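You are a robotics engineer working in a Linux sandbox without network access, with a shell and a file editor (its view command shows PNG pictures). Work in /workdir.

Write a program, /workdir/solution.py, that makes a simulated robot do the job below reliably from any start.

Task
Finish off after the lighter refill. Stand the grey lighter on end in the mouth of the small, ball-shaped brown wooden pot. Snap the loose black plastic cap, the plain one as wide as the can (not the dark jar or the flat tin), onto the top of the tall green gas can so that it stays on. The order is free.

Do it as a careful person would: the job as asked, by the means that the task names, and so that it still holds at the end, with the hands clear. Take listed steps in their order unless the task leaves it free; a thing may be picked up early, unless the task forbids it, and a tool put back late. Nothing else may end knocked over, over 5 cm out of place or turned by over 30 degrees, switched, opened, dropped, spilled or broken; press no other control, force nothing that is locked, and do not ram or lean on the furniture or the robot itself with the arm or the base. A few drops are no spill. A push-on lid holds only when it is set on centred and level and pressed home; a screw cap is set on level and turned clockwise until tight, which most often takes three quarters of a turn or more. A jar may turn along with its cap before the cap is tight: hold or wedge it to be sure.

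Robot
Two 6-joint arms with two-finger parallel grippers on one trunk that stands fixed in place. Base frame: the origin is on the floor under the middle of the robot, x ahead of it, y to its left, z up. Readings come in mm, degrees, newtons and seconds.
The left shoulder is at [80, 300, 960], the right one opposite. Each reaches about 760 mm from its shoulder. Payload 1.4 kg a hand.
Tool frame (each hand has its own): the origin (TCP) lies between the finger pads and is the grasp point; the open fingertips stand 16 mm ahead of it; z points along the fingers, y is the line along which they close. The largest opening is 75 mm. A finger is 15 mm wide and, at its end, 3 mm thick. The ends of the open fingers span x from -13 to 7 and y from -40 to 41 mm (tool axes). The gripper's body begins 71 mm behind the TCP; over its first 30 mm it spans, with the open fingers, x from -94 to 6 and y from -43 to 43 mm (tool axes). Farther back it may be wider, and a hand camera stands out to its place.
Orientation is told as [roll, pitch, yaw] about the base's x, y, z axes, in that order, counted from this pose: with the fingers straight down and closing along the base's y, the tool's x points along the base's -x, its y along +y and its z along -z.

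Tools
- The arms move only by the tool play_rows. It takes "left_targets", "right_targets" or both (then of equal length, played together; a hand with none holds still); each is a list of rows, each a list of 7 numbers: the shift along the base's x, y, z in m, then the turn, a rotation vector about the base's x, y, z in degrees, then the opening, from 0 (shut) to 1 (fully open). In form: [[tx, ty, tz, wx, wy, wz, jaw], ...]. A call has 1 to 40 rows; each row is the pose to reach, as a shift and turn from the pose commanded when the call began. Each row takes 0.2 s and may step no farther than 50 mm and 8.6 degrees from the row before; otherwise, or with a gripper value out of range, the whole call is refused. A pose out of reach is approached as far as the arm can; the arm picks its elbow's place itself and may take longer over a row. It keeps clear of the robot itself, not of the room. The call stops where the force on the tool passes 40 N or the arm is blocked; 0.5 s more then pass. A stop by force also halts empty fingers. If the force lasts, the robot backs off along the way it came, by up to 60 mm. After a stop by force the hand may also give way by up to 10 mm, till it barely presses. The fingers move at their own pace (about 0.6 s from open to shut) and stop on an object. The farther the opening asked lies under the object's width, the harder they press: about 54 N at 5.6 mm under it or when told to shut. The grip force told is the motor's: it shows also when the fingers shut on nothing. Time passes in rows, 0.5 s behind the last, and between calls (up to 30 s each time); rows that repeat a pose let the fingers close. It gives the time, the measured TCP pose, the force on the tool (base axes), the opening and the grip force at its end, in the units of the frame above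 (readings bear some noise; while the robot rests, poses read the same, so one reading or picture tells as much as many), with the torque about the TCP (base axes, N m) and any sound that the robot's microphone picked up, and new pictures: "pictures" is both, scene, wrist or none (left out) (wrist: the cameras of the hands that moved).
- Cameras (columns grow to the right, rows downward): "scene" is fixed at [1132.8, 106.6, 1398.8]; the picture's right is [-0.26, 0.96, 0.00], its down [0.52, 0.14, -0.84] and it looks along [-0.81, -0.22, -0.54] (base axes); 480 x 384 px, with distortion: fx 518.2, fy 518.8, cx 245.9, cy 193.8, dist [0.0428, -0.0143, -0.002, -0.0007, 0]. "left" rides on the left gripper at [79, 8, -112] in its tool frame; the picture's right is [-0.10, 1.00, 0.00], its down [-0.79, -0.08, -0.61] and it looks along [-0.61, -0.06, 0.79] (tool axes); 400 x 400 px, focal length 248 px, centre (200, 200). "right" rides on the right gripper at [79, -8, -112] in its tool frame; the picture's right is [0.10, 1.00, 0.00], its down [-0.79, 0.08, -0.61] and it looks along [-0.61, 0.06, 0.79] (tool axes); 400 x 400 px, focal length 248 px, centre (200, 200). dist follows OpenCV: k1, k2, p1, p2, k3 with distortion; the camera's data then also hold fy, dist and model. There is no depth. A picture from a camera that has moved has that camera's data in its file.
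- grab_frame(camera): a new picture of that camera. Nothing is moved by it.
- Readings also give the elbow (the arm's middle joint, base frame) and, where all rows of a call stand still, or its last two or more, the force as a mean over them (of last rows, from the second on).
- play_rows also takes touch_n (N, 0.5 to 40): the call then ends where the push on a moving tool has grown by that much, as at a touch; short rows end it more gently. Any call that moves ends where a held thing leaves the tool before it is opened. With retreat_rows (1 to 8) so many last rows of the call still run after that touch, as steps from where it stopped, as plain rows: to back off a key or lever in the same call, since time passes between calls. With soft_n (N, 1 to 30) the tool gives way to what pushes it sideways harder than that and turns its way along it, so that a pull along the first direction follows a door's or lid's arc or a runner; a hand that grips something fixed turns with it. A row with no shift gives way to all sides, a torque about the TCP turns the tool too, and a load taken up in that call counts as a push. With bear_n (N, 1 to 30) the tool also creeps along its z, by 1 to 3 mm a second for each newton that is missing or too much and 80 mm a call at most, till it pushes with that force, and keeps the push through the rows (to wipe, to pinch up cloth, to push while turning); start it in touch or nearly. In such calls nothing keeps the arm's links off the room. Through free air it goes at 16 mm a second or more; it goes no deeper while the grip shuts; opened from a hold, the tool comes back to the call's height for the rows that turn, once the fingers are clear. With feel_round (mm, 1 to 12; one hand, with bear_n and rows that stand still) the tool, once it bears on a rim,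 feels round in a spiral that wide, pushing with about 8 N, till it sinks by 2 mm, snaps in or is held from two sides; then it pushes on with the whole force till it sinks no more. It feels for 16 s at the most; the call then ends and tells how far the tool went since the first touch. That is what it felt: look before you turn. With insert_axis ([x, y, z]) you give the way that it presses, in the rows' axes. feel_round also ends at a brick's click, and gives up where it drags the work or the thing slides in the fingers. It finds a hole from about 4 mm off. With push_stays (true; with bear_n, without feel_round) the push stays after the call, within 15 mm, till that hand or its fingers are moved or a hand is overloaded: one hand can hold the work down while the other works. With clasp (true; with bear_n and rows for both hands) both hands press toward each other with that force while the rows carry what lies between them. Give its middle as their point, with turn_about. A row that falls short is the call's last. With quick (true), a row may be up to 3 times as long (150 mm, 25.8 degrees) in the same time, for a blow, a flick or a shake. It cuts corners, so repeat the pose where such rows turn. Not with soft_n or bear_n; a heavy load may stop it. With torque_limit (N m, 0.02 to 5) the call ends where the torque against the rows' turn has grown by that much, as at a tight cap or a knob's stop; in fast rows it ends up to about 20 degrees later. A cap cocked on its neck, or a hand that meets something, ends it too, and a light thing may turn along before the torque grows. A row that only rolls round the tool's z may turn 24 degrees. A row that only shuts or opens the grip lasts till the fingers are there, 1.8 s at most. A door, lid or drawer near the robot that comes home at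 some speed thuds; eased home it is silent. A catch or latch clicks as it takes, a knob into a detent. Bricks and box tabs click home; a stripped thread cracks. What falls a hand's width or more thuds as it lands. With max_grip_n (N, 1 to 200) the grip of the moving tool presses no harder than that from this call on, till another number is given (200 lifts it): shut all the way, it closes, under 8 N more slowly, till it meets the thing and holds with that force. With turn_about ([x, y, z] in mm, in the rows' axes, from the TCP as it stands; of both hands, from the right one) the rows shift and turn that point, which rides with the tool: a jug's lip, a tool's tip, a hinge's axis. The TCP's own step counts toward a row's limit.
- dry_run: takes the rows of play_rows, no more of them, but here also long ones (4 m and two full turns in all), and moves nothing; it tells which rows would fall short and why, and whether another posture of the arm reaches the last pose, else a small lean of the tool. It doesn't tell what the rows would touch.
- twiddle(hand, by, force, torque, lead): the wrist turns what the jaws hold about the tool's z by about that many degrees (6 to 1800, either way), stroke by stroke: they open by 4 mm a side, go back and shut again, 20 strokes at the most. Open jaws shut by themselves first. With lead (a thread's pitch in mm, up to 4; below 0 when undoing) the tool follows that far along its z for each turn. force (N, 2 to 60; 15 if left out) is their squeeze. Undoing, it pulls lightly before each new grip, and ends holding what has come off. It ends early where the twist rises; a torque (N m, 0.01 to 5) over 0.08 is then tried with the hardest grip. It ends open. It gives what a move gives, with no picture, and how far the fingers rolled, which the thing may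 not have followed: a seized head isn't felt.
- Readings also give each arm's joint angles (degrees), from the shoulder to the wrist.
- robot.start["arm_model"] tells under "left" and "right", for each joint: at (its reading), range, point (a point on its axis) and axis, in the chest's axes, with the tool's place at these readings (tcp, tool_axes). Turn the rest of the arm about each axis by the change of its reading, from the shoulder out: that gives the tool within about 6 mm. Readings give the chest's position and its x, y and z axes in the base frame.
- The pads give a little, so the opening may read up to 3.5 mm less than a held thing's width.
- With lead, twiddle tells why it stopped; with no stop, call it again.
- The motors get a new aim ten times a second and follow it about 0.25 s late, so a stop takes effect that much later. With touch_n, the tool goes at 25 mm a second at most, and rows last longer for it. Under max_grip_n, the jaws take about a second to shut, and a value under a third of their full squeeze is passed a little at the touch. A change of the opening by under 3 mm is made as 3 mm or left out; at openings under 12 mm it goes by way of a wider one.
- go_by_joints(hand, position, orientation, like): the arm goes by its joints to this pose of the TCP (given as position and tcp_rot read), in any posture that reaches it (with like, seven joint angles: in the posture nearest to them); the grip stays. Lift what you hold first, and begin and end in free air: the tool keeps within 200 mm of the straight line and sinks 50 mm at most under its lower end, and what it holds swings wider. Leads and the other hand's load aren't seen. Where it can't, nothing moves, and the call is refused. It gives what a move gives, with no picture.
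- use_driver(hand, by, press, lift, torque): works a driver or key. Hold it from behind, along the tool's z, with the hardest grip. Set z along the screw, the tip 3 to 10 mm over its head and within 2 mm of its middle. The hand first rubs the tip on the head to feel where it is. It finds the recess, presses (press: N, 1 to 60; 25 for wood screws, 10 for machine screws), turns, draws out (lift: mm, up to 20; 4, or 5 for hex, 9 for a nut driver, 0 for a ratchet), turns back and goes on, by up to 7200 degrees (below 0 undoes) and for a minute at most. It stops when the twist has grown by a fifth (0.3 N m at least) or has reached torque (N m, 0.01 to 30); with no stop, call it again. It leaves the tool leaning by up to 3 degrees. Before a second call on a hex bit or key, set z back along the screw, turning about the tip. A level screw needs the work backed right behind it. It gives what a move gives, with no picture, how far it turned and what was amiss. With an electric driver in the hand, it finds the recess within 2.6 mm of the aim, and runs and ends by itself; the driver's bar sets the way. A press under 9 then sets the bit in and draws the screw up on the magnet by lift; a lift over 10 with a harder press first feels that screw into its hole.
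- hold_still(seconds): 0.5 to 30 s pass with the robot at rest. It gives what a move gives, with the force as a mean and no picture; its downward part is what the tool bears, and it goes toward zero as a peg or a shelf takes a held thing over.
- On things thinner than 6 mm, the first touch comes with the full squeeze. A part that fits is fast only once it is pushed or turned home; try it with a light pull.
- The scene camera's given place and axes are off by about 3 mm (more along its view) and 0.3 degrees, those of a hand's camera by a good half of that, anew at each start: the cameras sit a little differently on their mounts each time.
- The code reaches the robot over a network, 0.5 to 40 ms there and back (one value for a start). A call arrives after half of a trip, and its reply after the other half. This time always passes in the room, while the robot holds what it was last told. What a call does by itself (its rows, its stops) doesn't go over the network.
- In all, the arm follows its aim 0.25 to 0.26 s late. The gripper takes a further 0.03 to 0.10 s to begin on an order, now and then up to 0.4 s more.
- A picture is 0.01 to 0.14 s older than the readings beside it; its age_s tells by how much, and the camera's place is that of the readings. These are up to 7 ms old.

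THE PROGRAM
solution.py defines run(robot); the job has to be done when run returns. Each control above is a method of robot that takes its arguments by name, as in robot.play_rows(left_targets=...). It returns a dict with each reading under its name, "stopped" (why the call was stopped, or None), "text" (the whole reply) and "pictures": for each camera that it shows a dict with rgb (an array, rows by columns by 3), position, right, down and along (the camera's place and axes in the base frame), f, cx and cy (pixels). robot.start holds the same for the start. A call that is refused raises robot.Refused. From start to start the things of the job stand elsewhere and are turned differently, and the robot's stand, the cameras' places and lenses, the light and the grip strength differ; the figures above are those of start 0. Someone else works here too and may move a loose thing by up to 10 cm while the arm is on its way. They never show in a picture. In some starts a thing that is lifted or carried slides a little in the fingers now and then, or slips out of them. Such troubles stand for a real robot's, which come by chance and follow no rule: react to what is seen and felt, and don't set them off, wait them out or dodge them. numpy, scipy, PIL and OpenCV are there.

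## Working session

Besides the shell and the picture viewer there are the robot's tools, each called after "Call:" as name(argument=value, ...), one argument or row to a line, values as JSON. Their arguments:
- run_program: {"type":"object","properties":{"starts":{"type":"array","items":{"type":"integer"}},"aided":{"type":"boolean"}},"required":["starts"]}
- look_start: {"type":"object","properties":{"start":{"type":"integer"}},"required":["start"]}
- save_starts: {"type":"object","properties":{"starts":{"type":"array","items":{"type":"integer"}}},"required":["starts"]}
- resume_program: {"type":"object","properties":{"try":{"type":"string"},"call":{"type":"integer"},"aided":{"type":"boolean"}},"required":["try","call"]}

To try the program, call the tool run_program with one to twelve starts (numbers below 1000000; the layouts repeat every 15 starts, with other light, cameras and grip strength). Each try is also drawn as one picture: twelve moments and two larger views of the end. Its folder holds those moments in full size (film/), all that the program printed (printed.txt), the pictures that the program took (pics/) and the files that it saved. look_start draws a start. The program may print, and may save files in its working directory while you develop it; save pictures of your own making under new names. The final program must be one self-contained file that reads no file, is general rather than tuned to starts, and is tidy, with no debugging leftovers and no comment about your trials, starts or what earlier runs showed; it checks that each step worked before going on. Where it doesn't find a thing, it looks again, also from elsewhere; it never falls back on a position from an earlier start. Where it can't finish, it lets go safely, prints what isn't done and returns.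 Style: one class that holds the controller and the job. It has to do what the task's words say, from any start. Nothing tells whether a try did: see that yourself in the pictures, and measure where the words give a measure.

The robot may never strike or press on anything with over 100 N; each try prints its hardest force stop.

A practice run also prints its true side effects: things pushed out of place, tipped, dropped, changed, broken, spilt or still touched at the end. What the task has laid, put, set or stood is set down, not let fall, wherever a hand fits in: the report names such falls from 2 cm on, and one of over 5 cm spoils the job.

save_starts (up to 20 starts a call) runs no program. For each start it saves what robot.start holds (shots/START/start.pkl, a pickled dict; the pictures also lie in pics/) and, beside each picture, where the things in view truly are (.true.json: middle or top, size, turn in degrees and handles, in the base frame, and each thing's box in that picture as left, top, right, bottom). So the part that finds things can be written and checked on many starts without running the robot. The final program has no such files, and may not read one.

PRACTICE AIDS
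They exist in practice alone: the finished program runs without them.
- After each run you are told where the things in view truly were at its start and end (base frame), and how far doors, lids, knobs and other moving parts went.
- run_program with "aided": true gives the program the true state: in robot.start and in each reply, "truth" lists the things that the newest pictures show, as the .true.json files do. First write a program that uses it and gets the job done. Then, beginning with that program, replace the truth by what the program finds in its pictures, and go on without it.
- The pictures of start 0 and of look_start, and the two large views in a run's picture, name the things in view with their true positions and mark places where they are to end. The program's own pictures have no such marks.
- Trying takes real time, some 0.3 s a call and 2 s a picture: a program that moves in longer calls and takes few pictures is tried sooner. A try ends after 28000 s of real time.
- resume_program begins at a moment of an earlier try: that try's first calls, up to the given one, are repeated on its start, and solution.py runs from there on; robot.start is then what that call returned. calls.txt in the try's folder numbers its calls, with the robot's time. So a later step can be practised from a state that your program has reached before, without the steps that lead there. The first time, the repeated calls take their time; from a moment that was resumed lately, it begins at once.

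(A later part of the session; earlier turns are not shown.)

```bash
cd /workdir; cat src/4_job*
```

```text
THINGS = ('can', 'cap', 'pot', 'lighter', 'torch')
SLOTS = {'left': slice(0, 12), 'right': slice(12, 24), 'scene': slice(24, 30),
         **{name: slice(30 + 3 * i, 33 + 3 * i) for i, name in enumerate(THINGS)}}
JOINT_ERROR, TCP_ERROR = spread(1.5, 4.5, 5.5, 5.5, 3.0, 2.5), 9.0
LOCAL_ERROR = spread(0.7, 0.7, 0.7, 3.0, 3.0, 3.0)
UNKNOWN_PLACE = spread(15.0, 60.0, 60.0)
TRACK_MERIT = {'can': 0.45, 'cap': 0.45, 'pot': 0.5, 'lighter': 0.5, 'torch': 0.55}
SEARCH_MERIT = {'can': 0.55, 'cap': 0.8, 'pot': 0.62, 'lighter': 0.5, 'torch': 0.65}
JUDGES = {'lighter': lighter_likeness, 'pot': pot_likeness, 'cap': cap_likeness}
BULK = {'can': (27, CAP_SEAT + CAP_HEIGHT), 'cap': (27, CAP_HEIGHT), 'pot': (28, POT_HEIGHT),
        'lighter': (13, LIGHTER_LENGTH), 'torch': (12, 116)}  # radius and length
GRIP_FORCE = {'can': 50, 'cap': 8, 'lighter': 20}
GRIP_WIDTH = {'can': (45, 58), 'cap': (38, 58), 'lighter': (18, 28)}
OPENING = {'cap': 75, 'lighter': 38}
LAST_OPENING = {'cap': 75, 'lighter': 28}  # low fingers that close from afar would gather up paper under the thing
STANDING_WAYS = [(51.5, 0, pitch, lean) for lean in (0, 5, -5) for pitch in (-22, -24, -20)]
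CARRYING_WAYS = list(itertools.product([37], (0, 180), (52, 48, 42, 30, 15, 0), (0, 5, -5, 9, -9)))
TAPS = [(0, 10, 10), (0, 12, 11), (0, 14, 11), (6, 15, 0), (7, 18, 0), (9, 22, 0)]  # first push, main push, pull
SURVEY = [np.array([x, y, TABLE]) for x in (520.0, 660.0) for y in (-300.0, -110.0, 80.0)]


class Job:
    """The controller and the job. A RuntimeError means that a step has to be tried again."""

    def __init__(self, robot):
        self.robot, self.reading = robot, robot.start
        self.arms = {hand: make_arm(robot.start, hand) for hand in HANDS}
        self.state = np.zeros(30 + 3 * len(THINGS))
        self.covariance = np.eye(len(self.state))
        self.covariance[SLOTS['scene'], SLOTS['scene']] = spread(0.25, 0.25, 0.25, 3.5, 3.5, 3.5)
        for hand, arm in self.arms.items():
            levers = forward(arm, arm.home)[1][3:] / TCP_ERROR
            joint_error = np.linalg.inv(np.linalg.inv(JOINT_ERROR) + levers.T @ levers)
            self.covariance[SLOTS[hand], SLOTS[hand]] = block_diag(joint_error, LOCAL_ERROR)
            arm.lag, arm.jaw, arm.sighted = np.zeros(6), 1.0, False
            arm.load = arm.grip = arm.seat = arm.origin = None
            arm.mount, arm.mount_match = (np.eye(3), np.zeros(3)), 0.5
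        self.places, self.hints, self.view = {}, {}, None
        self.random = np.random.default_rng(0)
        self.potted = self.capped = self.snapped = False  # the first two only until a look shows otherwise
        self.spots = []
        self.taps = 0

    # Where the hands are

    def joints(self, hand):
        return np.array(self.reading[hand + '_joint angles'])[JOINTS]

    def opening(self, hand):
        return self.reading[hand + '_grip_width']

    def read_pose(self, hand):
        axes = Rotation.from_euler('xyz', self.reading[hand + '_tcp_rot'], degrees=True).as_matrix() @ DOWNWARD
        return axes, np.array(self.reading[hand + '_position'], float)

    def error_map(self, hand, joints):
        """From a hand's slot of the state (joint offsets, then a local rest) to its twist off the readings."""
        return np.c_[forward(self.arms[hand], joints)[1], np.eye(6)]

    def tool(self, hand):
        """The best estimate of the true tool pose."""
        return nudge(self.read_pose(hand), self.error_map(hand, self.joints(hand)) @ self.state[SLOTS[hand]])

    def fade(self, hand, kept):
        """Keep only a share of what is known about that part of a hand's error which changes with posture."""
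        local = slice(SLOTS[hand].start + 6, SLOTS[hand].stop)
        self.state[local] *= kept
        self.covariance[local] *= kept
        self.covariance[:, local] *= kept
        self.covariance[local, local] += (1.02 - kept ** 2) * LOCAL_ERROR

    def offset(self, hand, joints):
        """The twist from the arm model's tool pose at some joint readings to the true one."""
        misfit = twist_between(forward(self.arms[hand], self.joints(hand))[0], self.read_pose(hand))
        return misfit + self.error_map(hand, joints) @ self.state[SLOTS[hand]]

    def solve(self, hand, pose, joints=None, margin=1.5):
        """The joint readings that give a true tool pose, or None if it is out of reach."""
        arm = self.arms[hand]
        if joints is None:
            joints = inverse(arm, pose, np.r_[self.bearing(hand, pose[1]), arm.home[1:]])[0]
        joints, miss = inverse(arm, nudge(pose, -self.offset(hand, joints)), joints, margin)
        return joints if miss < 1.5 else None

    def bearing(self, hand, point):
        return heading(point - self.arms[hand].points[0])

    def in_reach(self, point):
        return any(np.hypot(*(point[:2] - arm.points[0][:2])) < REACH for arm in self.arms.values())

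    # Moving

    def rows(self, hand, path, pace):
        """The rows for a path of joint angles, each led by the play that friction takes up, and the last aim."""
        arm, before = self.arms[hand], self.joints(hand)
        poses, lag = [forward(arm, before + arm.lag)[0]], arm.lag
        for joints in path:
            lag, before = np.clip(lag + 12 * (joints - before), -PLAY, PLAY), joints
            poses += between(poses[-1], forward(arm, joints + lag)[0], 48 * pace, 8.4 * pace)
        twists = np.array([twist_between(poses[0], pose) for pose in poses[1:] + poses[-1:]])
        return np.c_[twists[:, 3:] / 1000, twists[:, :3], np.full(len(twists), arm.jaw)].tolist(), before + lag

    def drive(self, paths, **options):
        """Play a path of joint angles for each hand that is to move."""
        starts, aims = {hand: self.joints(hand) for hand in paths}, {}
        for hand, path in paths.items():
            options[hand + '_targets'], aims[hand] = self.rows(hand, path, 3 if options.get('quick') else 1)
        self.reading = self.robot.play_rows(**options)
        self.snapped |= 'snap' in str(self.reading.get('heard'))
        stopped = self.reading['stopped']
        for hand, aim in aims.items():
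            short = np.zeros(6) if stopped else aim - self.joints(hand)
            self.arms[hand].lag = short if abs(short).max() > 3 else np.clip(short, -PLAY, PLAY)
            self.fade(hand, np.exp(-np.linalg.norm(self.joints(hand) - starts[hand]) / 60))
        if stopped:
            self.reading = self.robot.hold_still(seconds=1.5)
        for hand in paths:
            if self.arms[hand].load and self.opening(hand) < GRIP_WIDTH[self.arms[hand].load][0] - 6:
                raise RuntimeError(f'the {self.unload(hand)} slipped out of the fingers')
        if stopped:
            raise RuntimeError(f'an arm was stopped: {stopped}')

    def follow(self, hand, path):
        for first in range(0, len(path), 30):
            self.drive({hand: path[first:first + 30]})

    def move(self, hand, goal, mm=22):
        """Go straight to a pose in steps of mm. The soft joints keep in step with each other only at a slow pace."""
        path = [self.joints(hand)]
        for pose in between(self.tool(hand), goal, mm, 5):
            joints = self.solve(hand, pose, path[-1])
            path += [] if joints is None else [joints]
        if joints is None:
            raise RuntimeError(f'the {hand} arm cannot reach')
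        self.follow(hand, sweep(path, mm / 22))

    def aside(self, hand, joints, shift):
        """Joint readings for the tool shifted from where these have it; it may tilt to get there."""
        arm = self.arms[hand]
        return inverse(arm, nudge(forward(arm, joints)[0], np.r_[0, 0, 0, shift]), joints, 1.5, 0.7)[0]

    def withdraw(self, hand, back, up):
        here = self.tool(hand)
        shifts = np.linspace(0, shifted(here, back, up)[1] - here[1], int(np.hypot(back, up) / 11) + 2)[1:]
        self.follow(hand, [self.aside(hand, self.joints(hand), shift) for shift in shifts])

    def set_jaw(self, hand, width, force=200):
        if self.arms[hand].jaw != width / 75:
            self.arms[hand].jaw = width / 75
            self.drive({hand: [self.joints(hand)] * 2}, max_grip_n=force)

    def room(self, hand, joints, opening, ignore=()):
        """The least clearance of the arm and its load from the table, the lamp, the other hand and the things."""
        arm, balls = self.arms[hand], hand_balls(hand, opening)
        if arm.load:
            radius, length = BULK[arm.load]
            balls = np.r_[balls, [(*on_axis(arm.grip, z), radius) for z in np.linspace(radius, length - radius, 5)]]
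        pose, _, points = forward(arm, joints)
        pose = nudge(pose, self.offset(hand, joints))
        balls[:, :3] = balls[:, :3] @ pose[0].T + pose[1]
        heights = balls[:, 2] - balls[:, 3] - TABLE
        least = heights[balls[:, 3] == CAMERA_RADIUS].min() + 4 if 'table' in ignore else heights.min() + 4
        balls = np.r_[balls, np.c_[np.linspace(*points[2:4], 8), np.full(8, 42)]]
        least = min(least, (np.hypot(*np.maximum(LAMP - balls[:, :2], 0).T) - balls[:, 3]).min())
        if 'other hand' not in ignore:
            least = min(least, clearance(balls, on_axis(self.read_pose(other(hand)), -90), 95, 2000))
        for name, place in self.places.items():
            if name not in ignore:
                radius, length = BULK[name]
                if name == 'pot' and self.potted and not self.holder('lighter'):
                    length = POT_FLOOR + LIGHTER_LENGTH
                upright = abs(place[0][2, 2]) > 0.7
                for z in (length / 2,) if upright else np.linspace(10, length - 10, 3):
                    middle = on_axis(place, z)
                    top = middle[2] + (length / 2 if upright else min(radius, place[1][2] - TABLE))
                    least = min(least, clearance(balls, middle, radius, top))
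        return least

    def feasible(self, hand, poses, opening, ignore=(), margin=4):
        """The least clearance over some poses, or minus infinity if one is out of easy reach."""
        least = np.inf
        for pose in poses:
            joints = self.solve(hand, pose, margin=margin)
            if joints is None:
                return -np.inf
            least = min(least, self.room(hand, joints, opening, (*ignore, 'table', 'other hand')))
        return least

    def travel(self, hand, goal, height=TABLE + 120, ignore=()):
        """Rise to a height or as much above it as the known things need, swing across and come down at a pose."""
        ends, opening = [self.joints(hand), self.solve(hand, goal)], self.opening(hand)
        if ends[1] is None:
            raise RuntimeError(f'the {hand} arm cannot reach')
        enough = min(25, *(self.room(hand, joints, opening, ignore) - 2 for joints in ends))
        points, best = (self.tool(hand)[1], goal[1]), (-np.inf, None)
        height = height if 'can' in self.places else max(height, TABLE + 280)
        for inward, level in itertools.product((0, 70, 140), np.arange(height, max(TABLE + 320, height + 1), 45)):
            vias = [self.aside(hand, joints, max(level - point[2], 0) * UP - inward * along(self.bearing(hand, point)))
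                    for joints, point in zip(ends, points)]
            path = sweep([ends[0], *vias, ends[1]])
            room = min(self.room(hand, joints, opening, ignore) for joints in path)
            best = max(best, (room, path), key=lambda way: way[0])
            if best[0] >= enough:
                break
        if best[0] < min(enough, 5):
            raise RuntimeError(f'the {hand} arm finds no free way')
        self.follow(hand, best[1])

    def settle(self, hand, aim, check, point, tolerances):
        """Bring a point of the tool to where aim() has it, within tolerances ahead, sideways and in height.

        The big joints stick and slip by a millimetre or two, so the wrist alone makes the last steps.
        """
        for attempt in range(9):
            check()
            goal, here = aim(), self.tool(hand)
            scale = turn([0, 0, 90 - heading(goal[0][:, 1])]) / np.array(tolerances)[:, None]
            miss = scale @ (goal[0] @ point + goal[1] - here[0] @ point - here[1])
            askew = np.linalg.norm(turn_between(here[0], goal[0])) > 4
            if np.linalg.norm(miss) < 1 + 0.13 * attempt and not askew:
                return
            wrist = forward(self.arms[hand], self.joints(hand))[1][:, 3:5]
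            effect = scale @ (wrist[3:] + np.radians(np.cross(wrist[:3].T, here[0] @ point)).T)
            step = np.linalg.lstsq(effect, miss, rcond=None)[0]
            if askew or abs(step).max() > 2 or np.linalg.norm(miss - effect @ step) > 0.8 + 0.13 * attempt:
                self.move(hand, goal, mm=8)
            else:
                step = np.sign(step) * np.maximum(abs(step) - 0.1, 0)
                self.drive({hand: [self.joints(hand) + np.r_[0, 0, 0, step, 0]]})
        raise RuntimeError(f'the {hand} hand does not settle')

    # Looking

    def look(self, camera):
        picture = self.robot.grab_frame(camera=camera)['pictures'][camera]
        if camera == 'scene':
            view = make_view(picture)
            view.told = view.camera
            return view
        arm, view = self.arms[camera], make_view(picture, camera, self.opening(camera))
        told = compose(invert(self.read_pose(camera)), view.camera)
        if self.opening(camera) > 73 and arm.mount_match < 0.9:
            fit = measure_mount(picture, told, self.opening(camera))
            if fit.match > arm.mount_match:
                arm.mount, arm.mount_match = invert(fit.pose), fit.match
        view.in_tool = compose(arm.mount, told)
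        if arm.load:
            self.check_grip(view)
        return view

    def check_grip(self, view):
        """Measure how the load sits in the fingers, then keep it out of the search for other things."""
        arm = self.arms[view.hand]
        view.camera = view.in_tool
        if arm.load == 'cap':
            squeeze = min((self.opening(view.hand) + 1.5) / 54, 1)
            oval = rings(*CAP_PROFILE) * [1.4 - 0.4 * squeeze, squeeze, 1]
            view.shapes['cap'] = [contour(oval, 'dark inside', bleed=0.45)]
        axes, foot = compose(self.tool(view.hand), arm.grip)
        if arm.load == 'cap' or axes[2, 2] < 0.7 or foot[2] > TABLE + POT_HEIGHT:
            steady = SimpleNamespace(pose=arm.seat, covariance=spread(0.3, 0.3, 0.3, 0.4, 0.4, 0.4))
            loose = SimpleNamespace(pose=arm.seat, covariance=spread(2, 5, 2, 5, 1, 5))
            fit = locate(view, arm.load, [arm.seat], 4, lambda pose: steady)
            slid = locate(view, arm.load, self.scatter(loose, 8, 2), 12, lambda pose: loose)
            end_on = arm.load == 'lighter' and arm.grip[0][2, 2] > 0
            if slid.merit > max(0.5, fit.merit + (0.4 if end_on else 0.15)):
                fit, arm.seat = slid, slid.pose
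            if fit.merit > 0.45:
                arm.grip = fit.pose
        blank_out(view, arm.load, arm.grip)
< truncated lines 272-496 >
...axis[2]))
        lean = np.degrees(np.arcsin(axis[1]))
        tool = attitude(yaw, pitch, lean)
        return tool, point - tool @ foot

    # The cap

    def cap_grasp(self, yaw, pitch):
        return pinch(self.places['cap'][1] + 12 * UP, yaw, pitch)

    def pitches_over_can(self, hand, pitches, heights, opening):
        """Those pitches at which the fingertips reach all these heights on the can's axis."""
        can = self.places['can'][1]
        return [pitch for pitch in pitches if self.feasible(
            hand, [pinch(can + z * UP, self.bearing(hand, can), pitch) for z in heights], opening, ('can',), 3) > 0]

    def fetch_cap(self):
        self.find('can')
        try:
            self.find('cap')
        except RuntimeError:
            self.capped = True  # it may be on the can after all
            raise
        can, cap, plans = self.places['can'][1], self.places['cap'][1], []
        for hand in HANDS:
            reaches = self.pitches_over_can(hand, range(32, 56, 4), (CAP_SEAT + 12, CAP_SEAT + 45), 75)
            for pitch in (40, 44, 48, 52):
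                if pitch in reaches:
                    for swing in (0, -15, 15, -30, 30):
                        yaw = self.bearing(hand, cap) + swing
                        grasp = self.cap_grasp(yaw, pitch)
                        room = self.feasible(hand, [grasp, shifted(grasp, 25, 60)], 75, ('cap',), 3)
                        spare = min(pitch - reaches[0], 8) + 3 * (hand == 'left')
                        plans.append((min(room, 15) + spare - 0.05 * (abs(swing) + pitch), hand, yaw, pitch))
        merit, hand, yaw, pitch = max(plans, default=(-np.inf,) * 4)
        if merit < 0:
            raise RuntimeError('the cap is out of reach')
        self.prepare(hand, (can + cap) / 2)
        self.take(hand, 'cap', lambda: self.cap_grasp(yaw, pitch), [(35, 75), (10, 40), (0, 0)], (3, 3, 3))

    def prepare(self, hand, point):
        """Get the other arm out of the way, and have this one's error measured before it comes near a point."""
        self.park(other(hand))
        if not self.arms[hand].sighted:
            self.overlook(hand, point)

    def seat_cap(self, hand):
        self.find('can')

        def over(height):
            can = self.places['can'][1]
            return self.holding_at(hand, can + height * UP, self.bearing(hand, can))

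        def check():
            self.watch(hand, 'can')

        goal, self.capped, self.snapped = over(CAN_TOP + 22), True, False
        self.travel(hand, goal, goal[1][2])
        check()
        self.move(hand, over(CAN_TOP + 6), mm=10)
        check()
        for height, tolerances in ((CAP_SEAT + 16, (2.5, 2, 4)), (CAP_SEAT + 7, (1.5, 1.2, 3))):
            self.move(hand, over(height), mm=6)
            self.settle(hand, lambda: over(height), check, self.arms[hand].grip[1], tolerances)
        self.move(hand, over(CAP_SEAT - 1), mm=4)
        self.look(hand)
        self.release(hand, 75, 55, 25)
        self.check_cap(hand)

    def check_cap(self, hand):
        """See that the cap sits on the can, level and centred."""
        self.watch(hand, 'can')
        self.assume('cap', standing(self.places['can'][1], CAP_SEAT), 1.0)
        self.capped = shoulder_hidden(self.view, self.places['can']) and self.match(self.view, 'cap').merit > 0.3
        del self.places['cap']
        if not self.capped:
            raise RuntimeError('the cap is not on the can')

    def can_grasp(self, hand, back=0.0):
        can = self.places['can'][1]
        axes = attitude(self.bearing(hand, can), 76)
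        return shifted((axes, can + 97 * UP - axes @ PAD / 2), back, 0.1 * back)

    @contextlib.contextmanager
    def holding_can(self, hand):
        """Grip the can from the side where it stands, and draw the hand back again afterwards."""
        outside = self.can_grasp(hand, 110)
        self.set_jaw(hand, 75)
        self.travel(hand, outside, ignore=['other hand'])
        try:
            for back in (55, 0):
                self.watch(hand, 'can')
                outside = self.can_grasp(hand, 110)
                self.move(hand, self.can_grasp(hand, back), mm=12)
            self.settle(hand, lambda: self.can_grasp(hand), lambda: self.watch(hand, 'can'), PAD, (3, 2, 6))
            self.set_jaw(hand, 0, GRIP_FORCE['can'])
            if not GRIP_WIDTH['can'][0] < self.opening(hand) < GRIP_WIDTH['can'][1]:
                raise RuntimeError('the fingers missed the can')
            yield
        finally:
            self.set_jaw(hand, 75)
            self.move(hand, outside, mm=12)

    def tap(self, hand):
        """One short push on the cap, which the other hand meets by lifting the can if it is able to.

        That keeps the push off the paper under the can, which would ruck up and shift what lies on it.
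        """
        first, push, pull = TAPS[min(self.taps, len(TAPS) - 1)]
        self.taps += 1
        helper, joints = other(hand), self.joints(hand)
        grasps = [self.can_grasp(helper, back) for back in (0, 110)]
        helped = pull and self.arms[helper].sighted and self.feasible(helper, grasps, 75, ('can',)) > 10
        paths = {hand: [bent(self.arms[hand], joints, TIP, -force) for force in (0, first, push, 0)]
                 + [self.aside(hand, joints, 12 * UP)] * 6}
        with self.holding_can(helper) if helped else contextlib.nullcontext():
            if helped:
                paths[helper] = [bent(self.arms[helper], self.joints(helper), PAD, force)
                                 for force in (1.2, 1.2, pull, *np.linspace(4.5, 0, 7))]
            with contextlib.suppress(RuntimeError):  # a stop only cuts the push short
                self.drive(paths, quick=True)

    def press_cap(self):
        """Bring the shut fingertips over the middle of the seated cap, tap it, and listen for the snap."""
        self.find('can')
        can, top = self.places['can'][1], CAP_SEAT + CAP_HEIGHT
        plans = [(pitch, hand) for hand in HANDS
                 for pitch in self.pitches_over_can(hand, range(16, 62, 3), (top + 1, top + 26), 0)]
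        if not plans:
            raise RuntimeError('the can is out of reach')
        pitch, hand = min(plans)
        axes = attitude(self.bearing(hand, can), pitch)

        def over(height):
            return axes, self.places['can'][1] + (top + height) * UP - axes @ TIP

        self.prepare(hand, can)
        self.travel(hand, shifted(over(25), 30), TABLE + 240)
        self.set_jaw(hand, 75)
        self.check_cap(hand)
        if not self.snapped:
            self.set_jaw(hand, 0)
            self.move(hand, over(18), mm=12)
            self.watch(hand, 'can')
            self.move(hand, over(5), mm=6)
            self.settle(hand, lambda: over(5), lambda: self.watch(hand, 'can'), TIP, (2.5, 2, 2.5))
            self.tap(hand)
            self.move(hand, shifted(over(25), 30), mm=10)
            self.set_jaw(hand, 75)
            self.check_cap(hand)
        self.park(hand)
        if not self.snapped:
            raise RuntimeError('the cap does not snap')

    def advance_cap(self):
        if self.holder('cap'):
            self.seat_cap(self.holder('cap'))
        elif self.capped:
            self.press_cap()
        else:
            self.fetch_cap()
        return self.capped and self.snapped

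    # The lighter

    def lighter_grasp(self, pose, distance, flip, pitch, lean):
        point = on_axis(pose, distance) - (4.3 - 0.27 * abs(lean)) * UP
        return pinch(point, heading(pose[0][:, 2]) + flip, pitch, lean)

    def lighter_ways(self, hand, place, ways, margin=2.5):
        """Those ways to take the lighter that are free and in reach, the best first."""
        rated = []
        for way in ways:
            grasp = self.lighter_grasp(place, *way)
            room = self.feasible(hand, [grasp, shifted(grasp, up=50)], OPENING['lighter'], ('lighter',), margin)
            if room > 3:
                rated.append((min(room, 11) - 0.7 * abs(way[3]) + 0.02 * abs(way[2]), way))
        return [way for _, way in sorted(rated, reverse=True)]

    def plan_lighter(self):
        """A hand and a way to take the lighter for standing it up, or else for laying it down better."""
        for way in self.lighter_ways('right', self.places['lighter'], STANDING_WAYS):
            return 'right', way
        self.seek_spots()
        place = self.places['lighter']
        for hand in HANDS[::-1]:
            for way in self.lighter_ways(hand, place, CARRYING_WAYS):
                if self.choose_spot(hand, compose(invert(self.lighter_grasp(place, *way)), place), 4):
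                    return hand, way
        raise RuntimeError('the lighter is out of reach')

    def fetch_lighter(self):
        self.find('lighter')
        hand, way = self.plan_lighter()
        self.prepare(hand, self.places['lighter'][1])
        self.take(hand, 'lighter', lambda: self.lighter_grasp(self.places['lighter'], *way),
                  [(25 * (way[2] > 20), 65), (0, 25), (0, 5)], (4, 2, 1))

    def seek_spots(self):
        """Find bare places where the lighter can lie across the right arm's reach and be taken for standing it up."""
        self.overlook('right', np.array([520.0, -270.0, TABLE]), ['pot'])
        self.aim_camera(self.view)
        xs, ys = np.arange(400.0, 620, 2), np.arange(-480.0, -40, 2)
        bare, options = bare_table(self.view, xs, ys), []
        for i, j, swing in itertools.product(range(10, 80, 5), range(20, len(ys) - 20, 10), (86, 93, 79, -86, -93)):
            middle = np.array([xs[i], ys[j], TABLE])
            yaw = self.bearing('right', middle) + swing
            ends = np.round([i, j] + np.outer([-17, 0, 17], along(yaw)[:2])).astype(int)
            border = bare[tuple(ends.T)].min()
            if border > 20:
                cost = 0.4 * xs[i] + 0.03 * abs(ys[j] + 260) - min(border, 42)
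                cost += 0.5 * abs(abs(swing) - 86) + 5 * (swing < 0)
                options.append((cost, lying(middle - 40 * along(yaw), yaw, LIGHTER_HALF)))
        options.sort(key=lambda option: option[0])
        good = (spot for _, spot in options if self.feasible('right', [
            shifted(self.lighter_grasp(spot, *STANDING_WAYS[0]), up=up) for up in (0, 50)], 45, ('lighter',), 3) > 15)
        self.spots = list(itertools.islice(good, 40))

    def choose_spot(self, hand, grip, margin, tilt=0):
        """The best bare place at which this grip can lay the lighter down, one end first by tilt, or None."""
        for axes, foot in self.spots:
            spot = axes @ turn([0, tilt, 0]), foot + max(LIGHTER_BODY * np.sin(np.radians(tilt)), 0) * UP
            poses = [shifted(compose(spot, invert(grip)), up=up) for up in (0, 35)]
            if self.feasible(hand, poses, 45, ('lighter',), margin) > 8:
                return spot
        return None

    def lay_lighter(self, hand):
        for margin, tilt in ((4, 0), (2, 0), (2, 4), (2, -4), (2, 8), (2, -8), (2, 13), (2, -13)):
            spot = self.choose_spot(hand, self.arms[hand].grip, margin, tilt)
            if spot:
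                self.set_down(hand, spot)
                self.assume('lighter', lying(spot[1], heading(spot[0][:, 2]), LIGHTER_HALF), 5)
                return self.watch(hand, 'lighter')
        raise RuntimeError('there is no room to turn the lighter')

    def stand_lighter(self, hand):
        self.find('pot')
        arm, pot = self.arms[hand], self.places['pot'][1]
        plans = []
        for swing in (0, 15, -15, 30, -30, 45, -45):
            yaw = self.bearing(hand, pot) + swing
            poses = [shifted(self.holding_at(hand, pot + z * UP, yaw), back)
                     for z, back in ((POT_FLOOR + 2, 0), (65, 0), (65, 50))]
            plans.append((min(self.feasible(hand, poses, 40, ('pot',), 3), 18) - 0.05 * abs(swing), yaw))
        room, yaw = max(plans)
        if room < 0:
            raise RuntimeError('the pot is out of reach')

        def over(height, back=0.0):
            return shifted(self.holding_at(hand, self.places['pot'][1] + height * UP, yaw), back)

        goal, self.potted = over(POT_HEIGHT + 12, 55), True
        self.travel(hand, goal, goal[1][2] - 40)
        self.watch(hand, 'pot')
        for height in (POT_HEIGHT + 9, POT_FLOOR + 17):
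            self.move(hand, over(height), mm=10)
            self.settle(hand, lambda: over(height), lambda: self.watch(hand, 'pot'), arm.grip[1], (2, 1.5, 5))
        self.move(hand, over(POT_FLOOR + 1), mm=5)
        self.release(hand, 55, 65, 20)

    def check_lighter(self):
        """See from above that the lighter fills the pot's dark mouth."""
        self.find('pot')
        self.overlook('right', self.places['pot'][1])
        self.potted = mouth_light(self.view, self.places['pot']) > 0.65
        if not self.potted:
            raise RuntimeError('the lighter is not in the pot')

    def advance_lighter(self):
        hand = self.holder('lighter')
        if hand and self.arms[hand].grip[0][2, 2] < -0.2:
            self.stand_lighter(hand)
        elif hand:
            self.lay_lighter(hand)
        elif self.potted:
            self.check_lighter()
            return True
        else:
            self.fetch_lighter()
        return False

    # The whole job

    def let_go(self, hand):
        """Put the load back where it was taken from, or else straight down."""
        arm = self.arms[hand]
        with contextlib.suppress(RuntimeError, self.robot.Refused):
            if arm.load:
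                self.set_down(hand, arm.origin)
        with contextlib.suppress(RuntimeError, self.robot.Refused):
            if arm.load:
                axes, foot = compose(self.tool(hand), arm.grip)
                self.withdraw(hand, 0, TABLE - (SHAPES[arm.load][0].points @ axes.T + foot)[:, 2].min())
        with contextlib.suppress(RuntimeError, self.robot.Refused):
            if arm.load:
                self.release(hand, 75)

    def persist(self, advance):
        """Advance a part of the job step by step until it is done or has met too many setbacks."""
        setbacks = 0
        for _ in range(30):
            try:
                if advance():
                    return True
            except (RuntimeError, self.robot.Refused) as trouble:
                print(f'Setback: {trouble}.')
                setbacks += 1
                if setbacks > 6:
                    break
        for hand in HANDS:
            self.let_go(hand)
        return False

    def run(self):
        self.observe('scene', ['can', 'pot', 'cap', 'torch'])
        if not self.persist(self.advance_lighter):
            print('Not done: the lighter does not stand in the pot.')
        if not self.persist(self.advance_cap):
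            print('Not done: the cap is not snapped onto the can.')
        for hand in HANDS:
            with contextlib.suppress(RuntimeError, self.robot.Refused):
                self.park(hand)


def run(robot):
    Job(robot).run()
```

```bash
cd /workdir; sed -n 268,500p src/4_job.py
```

```text
                fit, arm.seat = slid, slid.pose
            if fit.merit > 0.45:
                arm.grip = fit.pose
        blank_out(view, arm.load, arm.grip)

    def scatter(self, prior, count, scale=1):
        draws = self.random.multivariate_normal(np.zeros(6), prior.covariance, count)
        return [prior.pose] + [nudge(prior.pose, scale * twist) for twist in draws]

    def aim_camera(self, view):
        if view.hand:
            view.camera = compose(self.tool(view.hand), view.in_tool)
        else:
            view.camera = nudge(view.told, self.state[SLOTS['scene']])

    def expectation(self, view, name, pose, anew=False):
        """How far off a thing at the pose may appear, given all that is uncertain about it and the camera."""
        link, covariance = np.zeros((6, len(self.state))), self.covariance.copy()
        link[2:5, SLOTS[name]] = np.eye(3)
        if anew:
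            covariance[SLOTS[name]] = covariance[:, SLOTS[name]] = 0
            covariance[SLOTS[name], SLOTS[name]] = UNKNOWN_PLACE
        pivot = self.tool(view.hand)[1] if view.hand else view.camera[1]
        lever = -np.eye(6)
        lever[3:, :3] = np.radians(np.cross(pose[1] - pivot, np.eye(3))).T
        own = self.error_map(view.hand, self.joints(view.hand)) if view.hand else np.eye(6)
        link[:, SLOTS[view.hand or 'scene']] = lever @ own
        tilt = 1.2 if name == 'lighter' or pose[1][2] > TABLE + 100 else 0.4
        noise = spread(tilt, tilt, 1, 0.5, 0.5, 0.5)
        sight = pose[1] - view.camera[1]
        noise[3:, 3:] += np.outer(sight, sight) * (3e-5 * np.linalg.norm(sight) + 0.003) ** 2
        return SimpleNamespace(pose=pose, link=link, state=covariance, covariance=link @ covariance @ link.T + noise)

    def learn(self, name, fit):
        """Condition the hands' errors and the things' places on a fit."""
        prior = fit.prior
        gain = prior.state @ prior.link.T @ np.linalg.inv(prior.covariance)
        self.covariance = prior.state - gain @ (prior.covariance - fit.covariance) @ gain.T
        self.covariance = (self.covariance + self.covariance.T) / 2
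        change = gain @ fit.twist
        self.state[:30] += change[:30]
        for hand, arm in self.arms.items():
            arm.limits = np.clip(arm.range, *(EASY_RANGE - self.state[SLOTS[hand]][:6]))
        self.places[name] = prior.pose
        for thing, pose in self.places.items():
            self.places[thing] = nudge(pose, np.r_[0, 0, change[SLOTS[thing]], 0])

    def match(self, view, name):
        """The best fit of a thing around its known place."""
        self.aim_camera(view)
        prior = self.expectation(view, name, self.places[name])
        doubt = np.sqrt(prior.covariance.diagonal()[3:].max())
        return locate(view, name, self.scatter(prior, 24 if doubt > 8 else 3), 2.5 * doubt + 4, lambda pose: prior)

    def track(self, view, name):
        """Confirm a thing at its known place."""
        fit = self.match(view, name)
        if fit.merit > TRACK_MERIT[name] and fit.surprise < 5:
            self.learn(name, fit)
            return True
        return False

    def search(self, view, name, near=None, reach=130):
        """Look for a thing all over the table, or within reach of a point."""
        self.aim_camera(view)
        spots = np.stack(np.meshgrid(*(np.arange(low + 20, high, 45) for low, high in TABLE_AREA.T)), 2).reshape(-1, 2)
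        spots = spots[[name == 'torch' or self.in_reach(spot) for spot in spots]]
        if near is not None:
            spots = spots[np.hypot(*(spots - near[:2]).T) < reach + 30]
        if name == 'lighter':
            spots = spots[np.linalg.norm(np.c_[spots, np.full(len(spots), TABLE)] - view.camera[1], axis=1) < 500]
            guesses = [lying(spot, yaw, LIGHTER_HALF) for spot in spots for yaw in range(0, 360, 10)]
        else:
            guesses = [standing(spot) for spot in spots]
        if view.hand and name != 'lighter':
            priors, guesses = [self.expectation(view, name, guess) for guess in guesses], []
            tilt_and_height = np.array([1, 1, 0, 0, 0, 1])
            for prior in priors:
                prior.covariance *= np.outer(tilt_and_height, tilt_and_height)
                guesses += self.scatter(prior, 4)

        def expect(pose):
            rest = lying(pose[1], heading(pose[0][:, 2]), LIGHTER_HALF) if name == 'lighter' else standing(pose[1])
            return self.expectation(view, name, rest, anew=True)

        fit = locate(view, name, guesses, 28, expect, JUDGES.get(name))
        if fit.merit < SEARCH_MERIT[name] or name != 'torch' and not self.in_reach(fit.pose[1]):
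            return False
        if any(np.hypot(*(fit.pose[1] - pose[1])[:2]) < 30 for thing, pose in self.places.items() if thing != name):
            return False
        self.learn(name, fit)
        if name == 'torch':  # a plain rod's outline can slip along itself
            self.assume(name, self.places[name], 18)
        return True

    def observe(self, camera, wanted=()):
        """Take a picture, confirm the known things in it and seek the wanted ones. Returns those seen."""
        view = self.view = self.look(camera)
        if self.capped and not self.holder('cap'):
            bare = self.match(view, 'can').merit if 'can' in self.places else 0
            view.shapes['can'] = CAPPED_CAN
            if bare and bare > self.match(view, 'can').merit + 0.1:
                view.shapes['can'] = SHAPES['can']
        known = [name for name in THINGS if name in self.places]
        if view.hand and not self.arms[camera].sighted:
            known.sort(key=lambda name: -self.match(view, name).merit)
        seen = [name for name in known if self.track(view, name)]
        for name in THINGS:
            near = self.places[name][1] if name in self.places else None
            missed = name == 'can' and name in known and name not in seen and self.match(view, name).shown > 0.4
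            if (missed or name in wanted and name not in seen) and self.search(view, name, near):
                seen.append(name)
        if view.hand and seen:
            self.arms[camera].sighted = True
        return seen

    def watch(self, hand, name):
        """Look at a thing that the hand is about to work on; it has to be where it was, at least once it is at rest."""
        before = self.places[name]
        for wanted in ((), (name,)):
            seen = name in self.observe(hand, wanted)
            if seen and np.linalg.norm(self.places[name][1] - before[1]) < 20:
                return
            if not wanted:
                self.reading = self.robot.hold_still(seconds=2)
                self.fade(hand, 0.5)
                self.assume(name, before, 8)
        if not seen:
            self.forget(name)
        raise RuntimeError(f'the {name} is not where it was')

    def forget(self, name):
        self.hints[name] = self.places.pop(name)[1]

    def overlook(self, hand, point, wanted=()):
        """Look down on a point of the table from high up, as steeply as the arm can. Returns what is seen."""
        for pitch in range(6, 52, 3):
            axes = attitude(self.bearing(hand, point), pitch)
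            lens, sight = axes @ LENS, axes @ SIGHT
            pose = axes, np.r_[point[:2], TABLE] + sight * (235 + lens[2]) / sight[2] - lens
            if self.feasible(hand, [pose], 75) > 40:
                self.park(other(hand))
                self.travel(hand, pose, TABLE + 170)
                self.set_jaw(hand, 75)
                return self.observe(hand, wanted)
        return []

    def find(self, name):
        """Make sure that a thing's place is known, looking from one place after another."""
        if name in self.places or name != 'lighter' and name in self.observe('scene', [name]):
            return
        hint = self.hints.get(name, self.places['can'][1] - [0, 50, 0] if 'can' in self.places else SURVEY[1])
        hand = 'left' if self.arms['right'].load else 'right'
        for point in [hint] + sorted(SURVEY, key=lambda point: np.linalg.norm((point - hint)[:2])):
            if name in self.overlook(hand, point, {name, 'can', 'torch'} - set(self.places)):
                return
        raise RuntimeError(f'the {name} is not to be seen')

    def park(self, hand):
        point, side = self.tool(hand)[1], 1 if hand == 'left' else -1
        if point[0] > 420 or point[1] * side < 230 or point[2] < TABLE + 100:
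            self.travel(hand, (attitude(0, 8), np.array([340.0, 260 * side, TABLE + 200])), TABLE + 170)

    # Grasping

    def take(self, hand, name, grasp, standoffs, tolerances):
        """Come at a thing by steps, correcting by sight, then grip it and lift it a little."""
        arm = self.arms[hand]
        self.set_jaw(hand, OPENING[name])
        self.travel(hand, shifted(grasp(), *standoffs[0]))
        self.watch(hand, name)
        for standoff in standoffs[1:]:
            if self.feasible(hand, [grasp()], OPENING[name], (name,), 1.5) < 0:
                raise RuntimeError(f'the way to the {name} is blocked')
            self.move(hand, shifted(grasp(), *standoff), mm=15)
            if any(standoff):
                self.watch(hand, name)
        self.set_jaw(hand, LAST_OPENING[name])
        self.settle(hand, grasp, lambda: self.watch(hand, name), PAD, tolerances)
        axes, foot = self.places[name]
        axes = turn([0, 0, heading(grasp()[0][:, 1]) - 90]) if name == 'cap' else axes
        self.set_jaw(hand, 0, GRIP_FORCE[name])
        grip = compose(invert(self.tool(hand)), (axes, foot))
        if not GRIP_WIDTH[name][0] < self.opening(hand) < GRIP_WIDTH[name][1]:
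            self.forget(name)
            self.set_jaw(hand, OPENING[name])
            self.withdraw(hand, 0, 50)
            raise RuntimeError(f'the fingers missed the {name}')
        arm.load, arm.origin = name, (axes, foot)
        arm.grip = arm.seat = grip[0], grip[1] - [0, on_axis(grip, BULK[name][1] / 2)[1], 0]
        self.forget(name)
        self.withdraw(hand, 0, 30)
        self.look(hand)

    def unload(self, hand):
        name, self.arms[hand].load = self.arms[hand].load, None
        self.hints[name] = self.tool(hand)[1]
        return name

    def release(self, hand, width, back=0.0, up=50.0):
        """Open the fingers and take them away. What they held is taken to stay where it is."""
        self.unload(hand)
        self.set_jaw(hand, width)
        self.withdraw(hand, back, up)

    def set_down(self, hand, spot):
        arm, name = self.arms[hand], self.arms[hand].load

        def over(height):
            return shifted(compose(spot, invert(arm.grip)), up=height)

        self.travel(hand, over(35), TABLE + 70)
        self.observe(hand)
        self.move(hand, over(-2.5), mm=6)
        self.release(hand, min(OPENING[name] + 6, 75), 15, 55)

    def assume(self, name, pose, doubt):
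        self.places[name] = pose
        self.covariance[SLOTS[name]] = self.covariance[:, SLOTS[name]] = 0
        self.covariance[SLOTS[name], SLOTS[name]] = spread(doubt, doubt, doubt)

    def holder(self, name):
        return next((hand for hand in HANDS if self.arms[hand].load == name), None)

    def holding_at(self, hand, point, yaw):
        """The tool pose at the given heading that has its load upright with its foot at the point."""
        axes, foot = self.arms[hand].grip
        axis = axes[:, 2]
        pitch = np.degrees(np.arctan2(-axis[0], -axis[2]))
        lean = np.degrees(np.arcsin(axis[1]))
        tool = attitude(yaw, pitch, lean)
        return tool, point - tool @ foot
```

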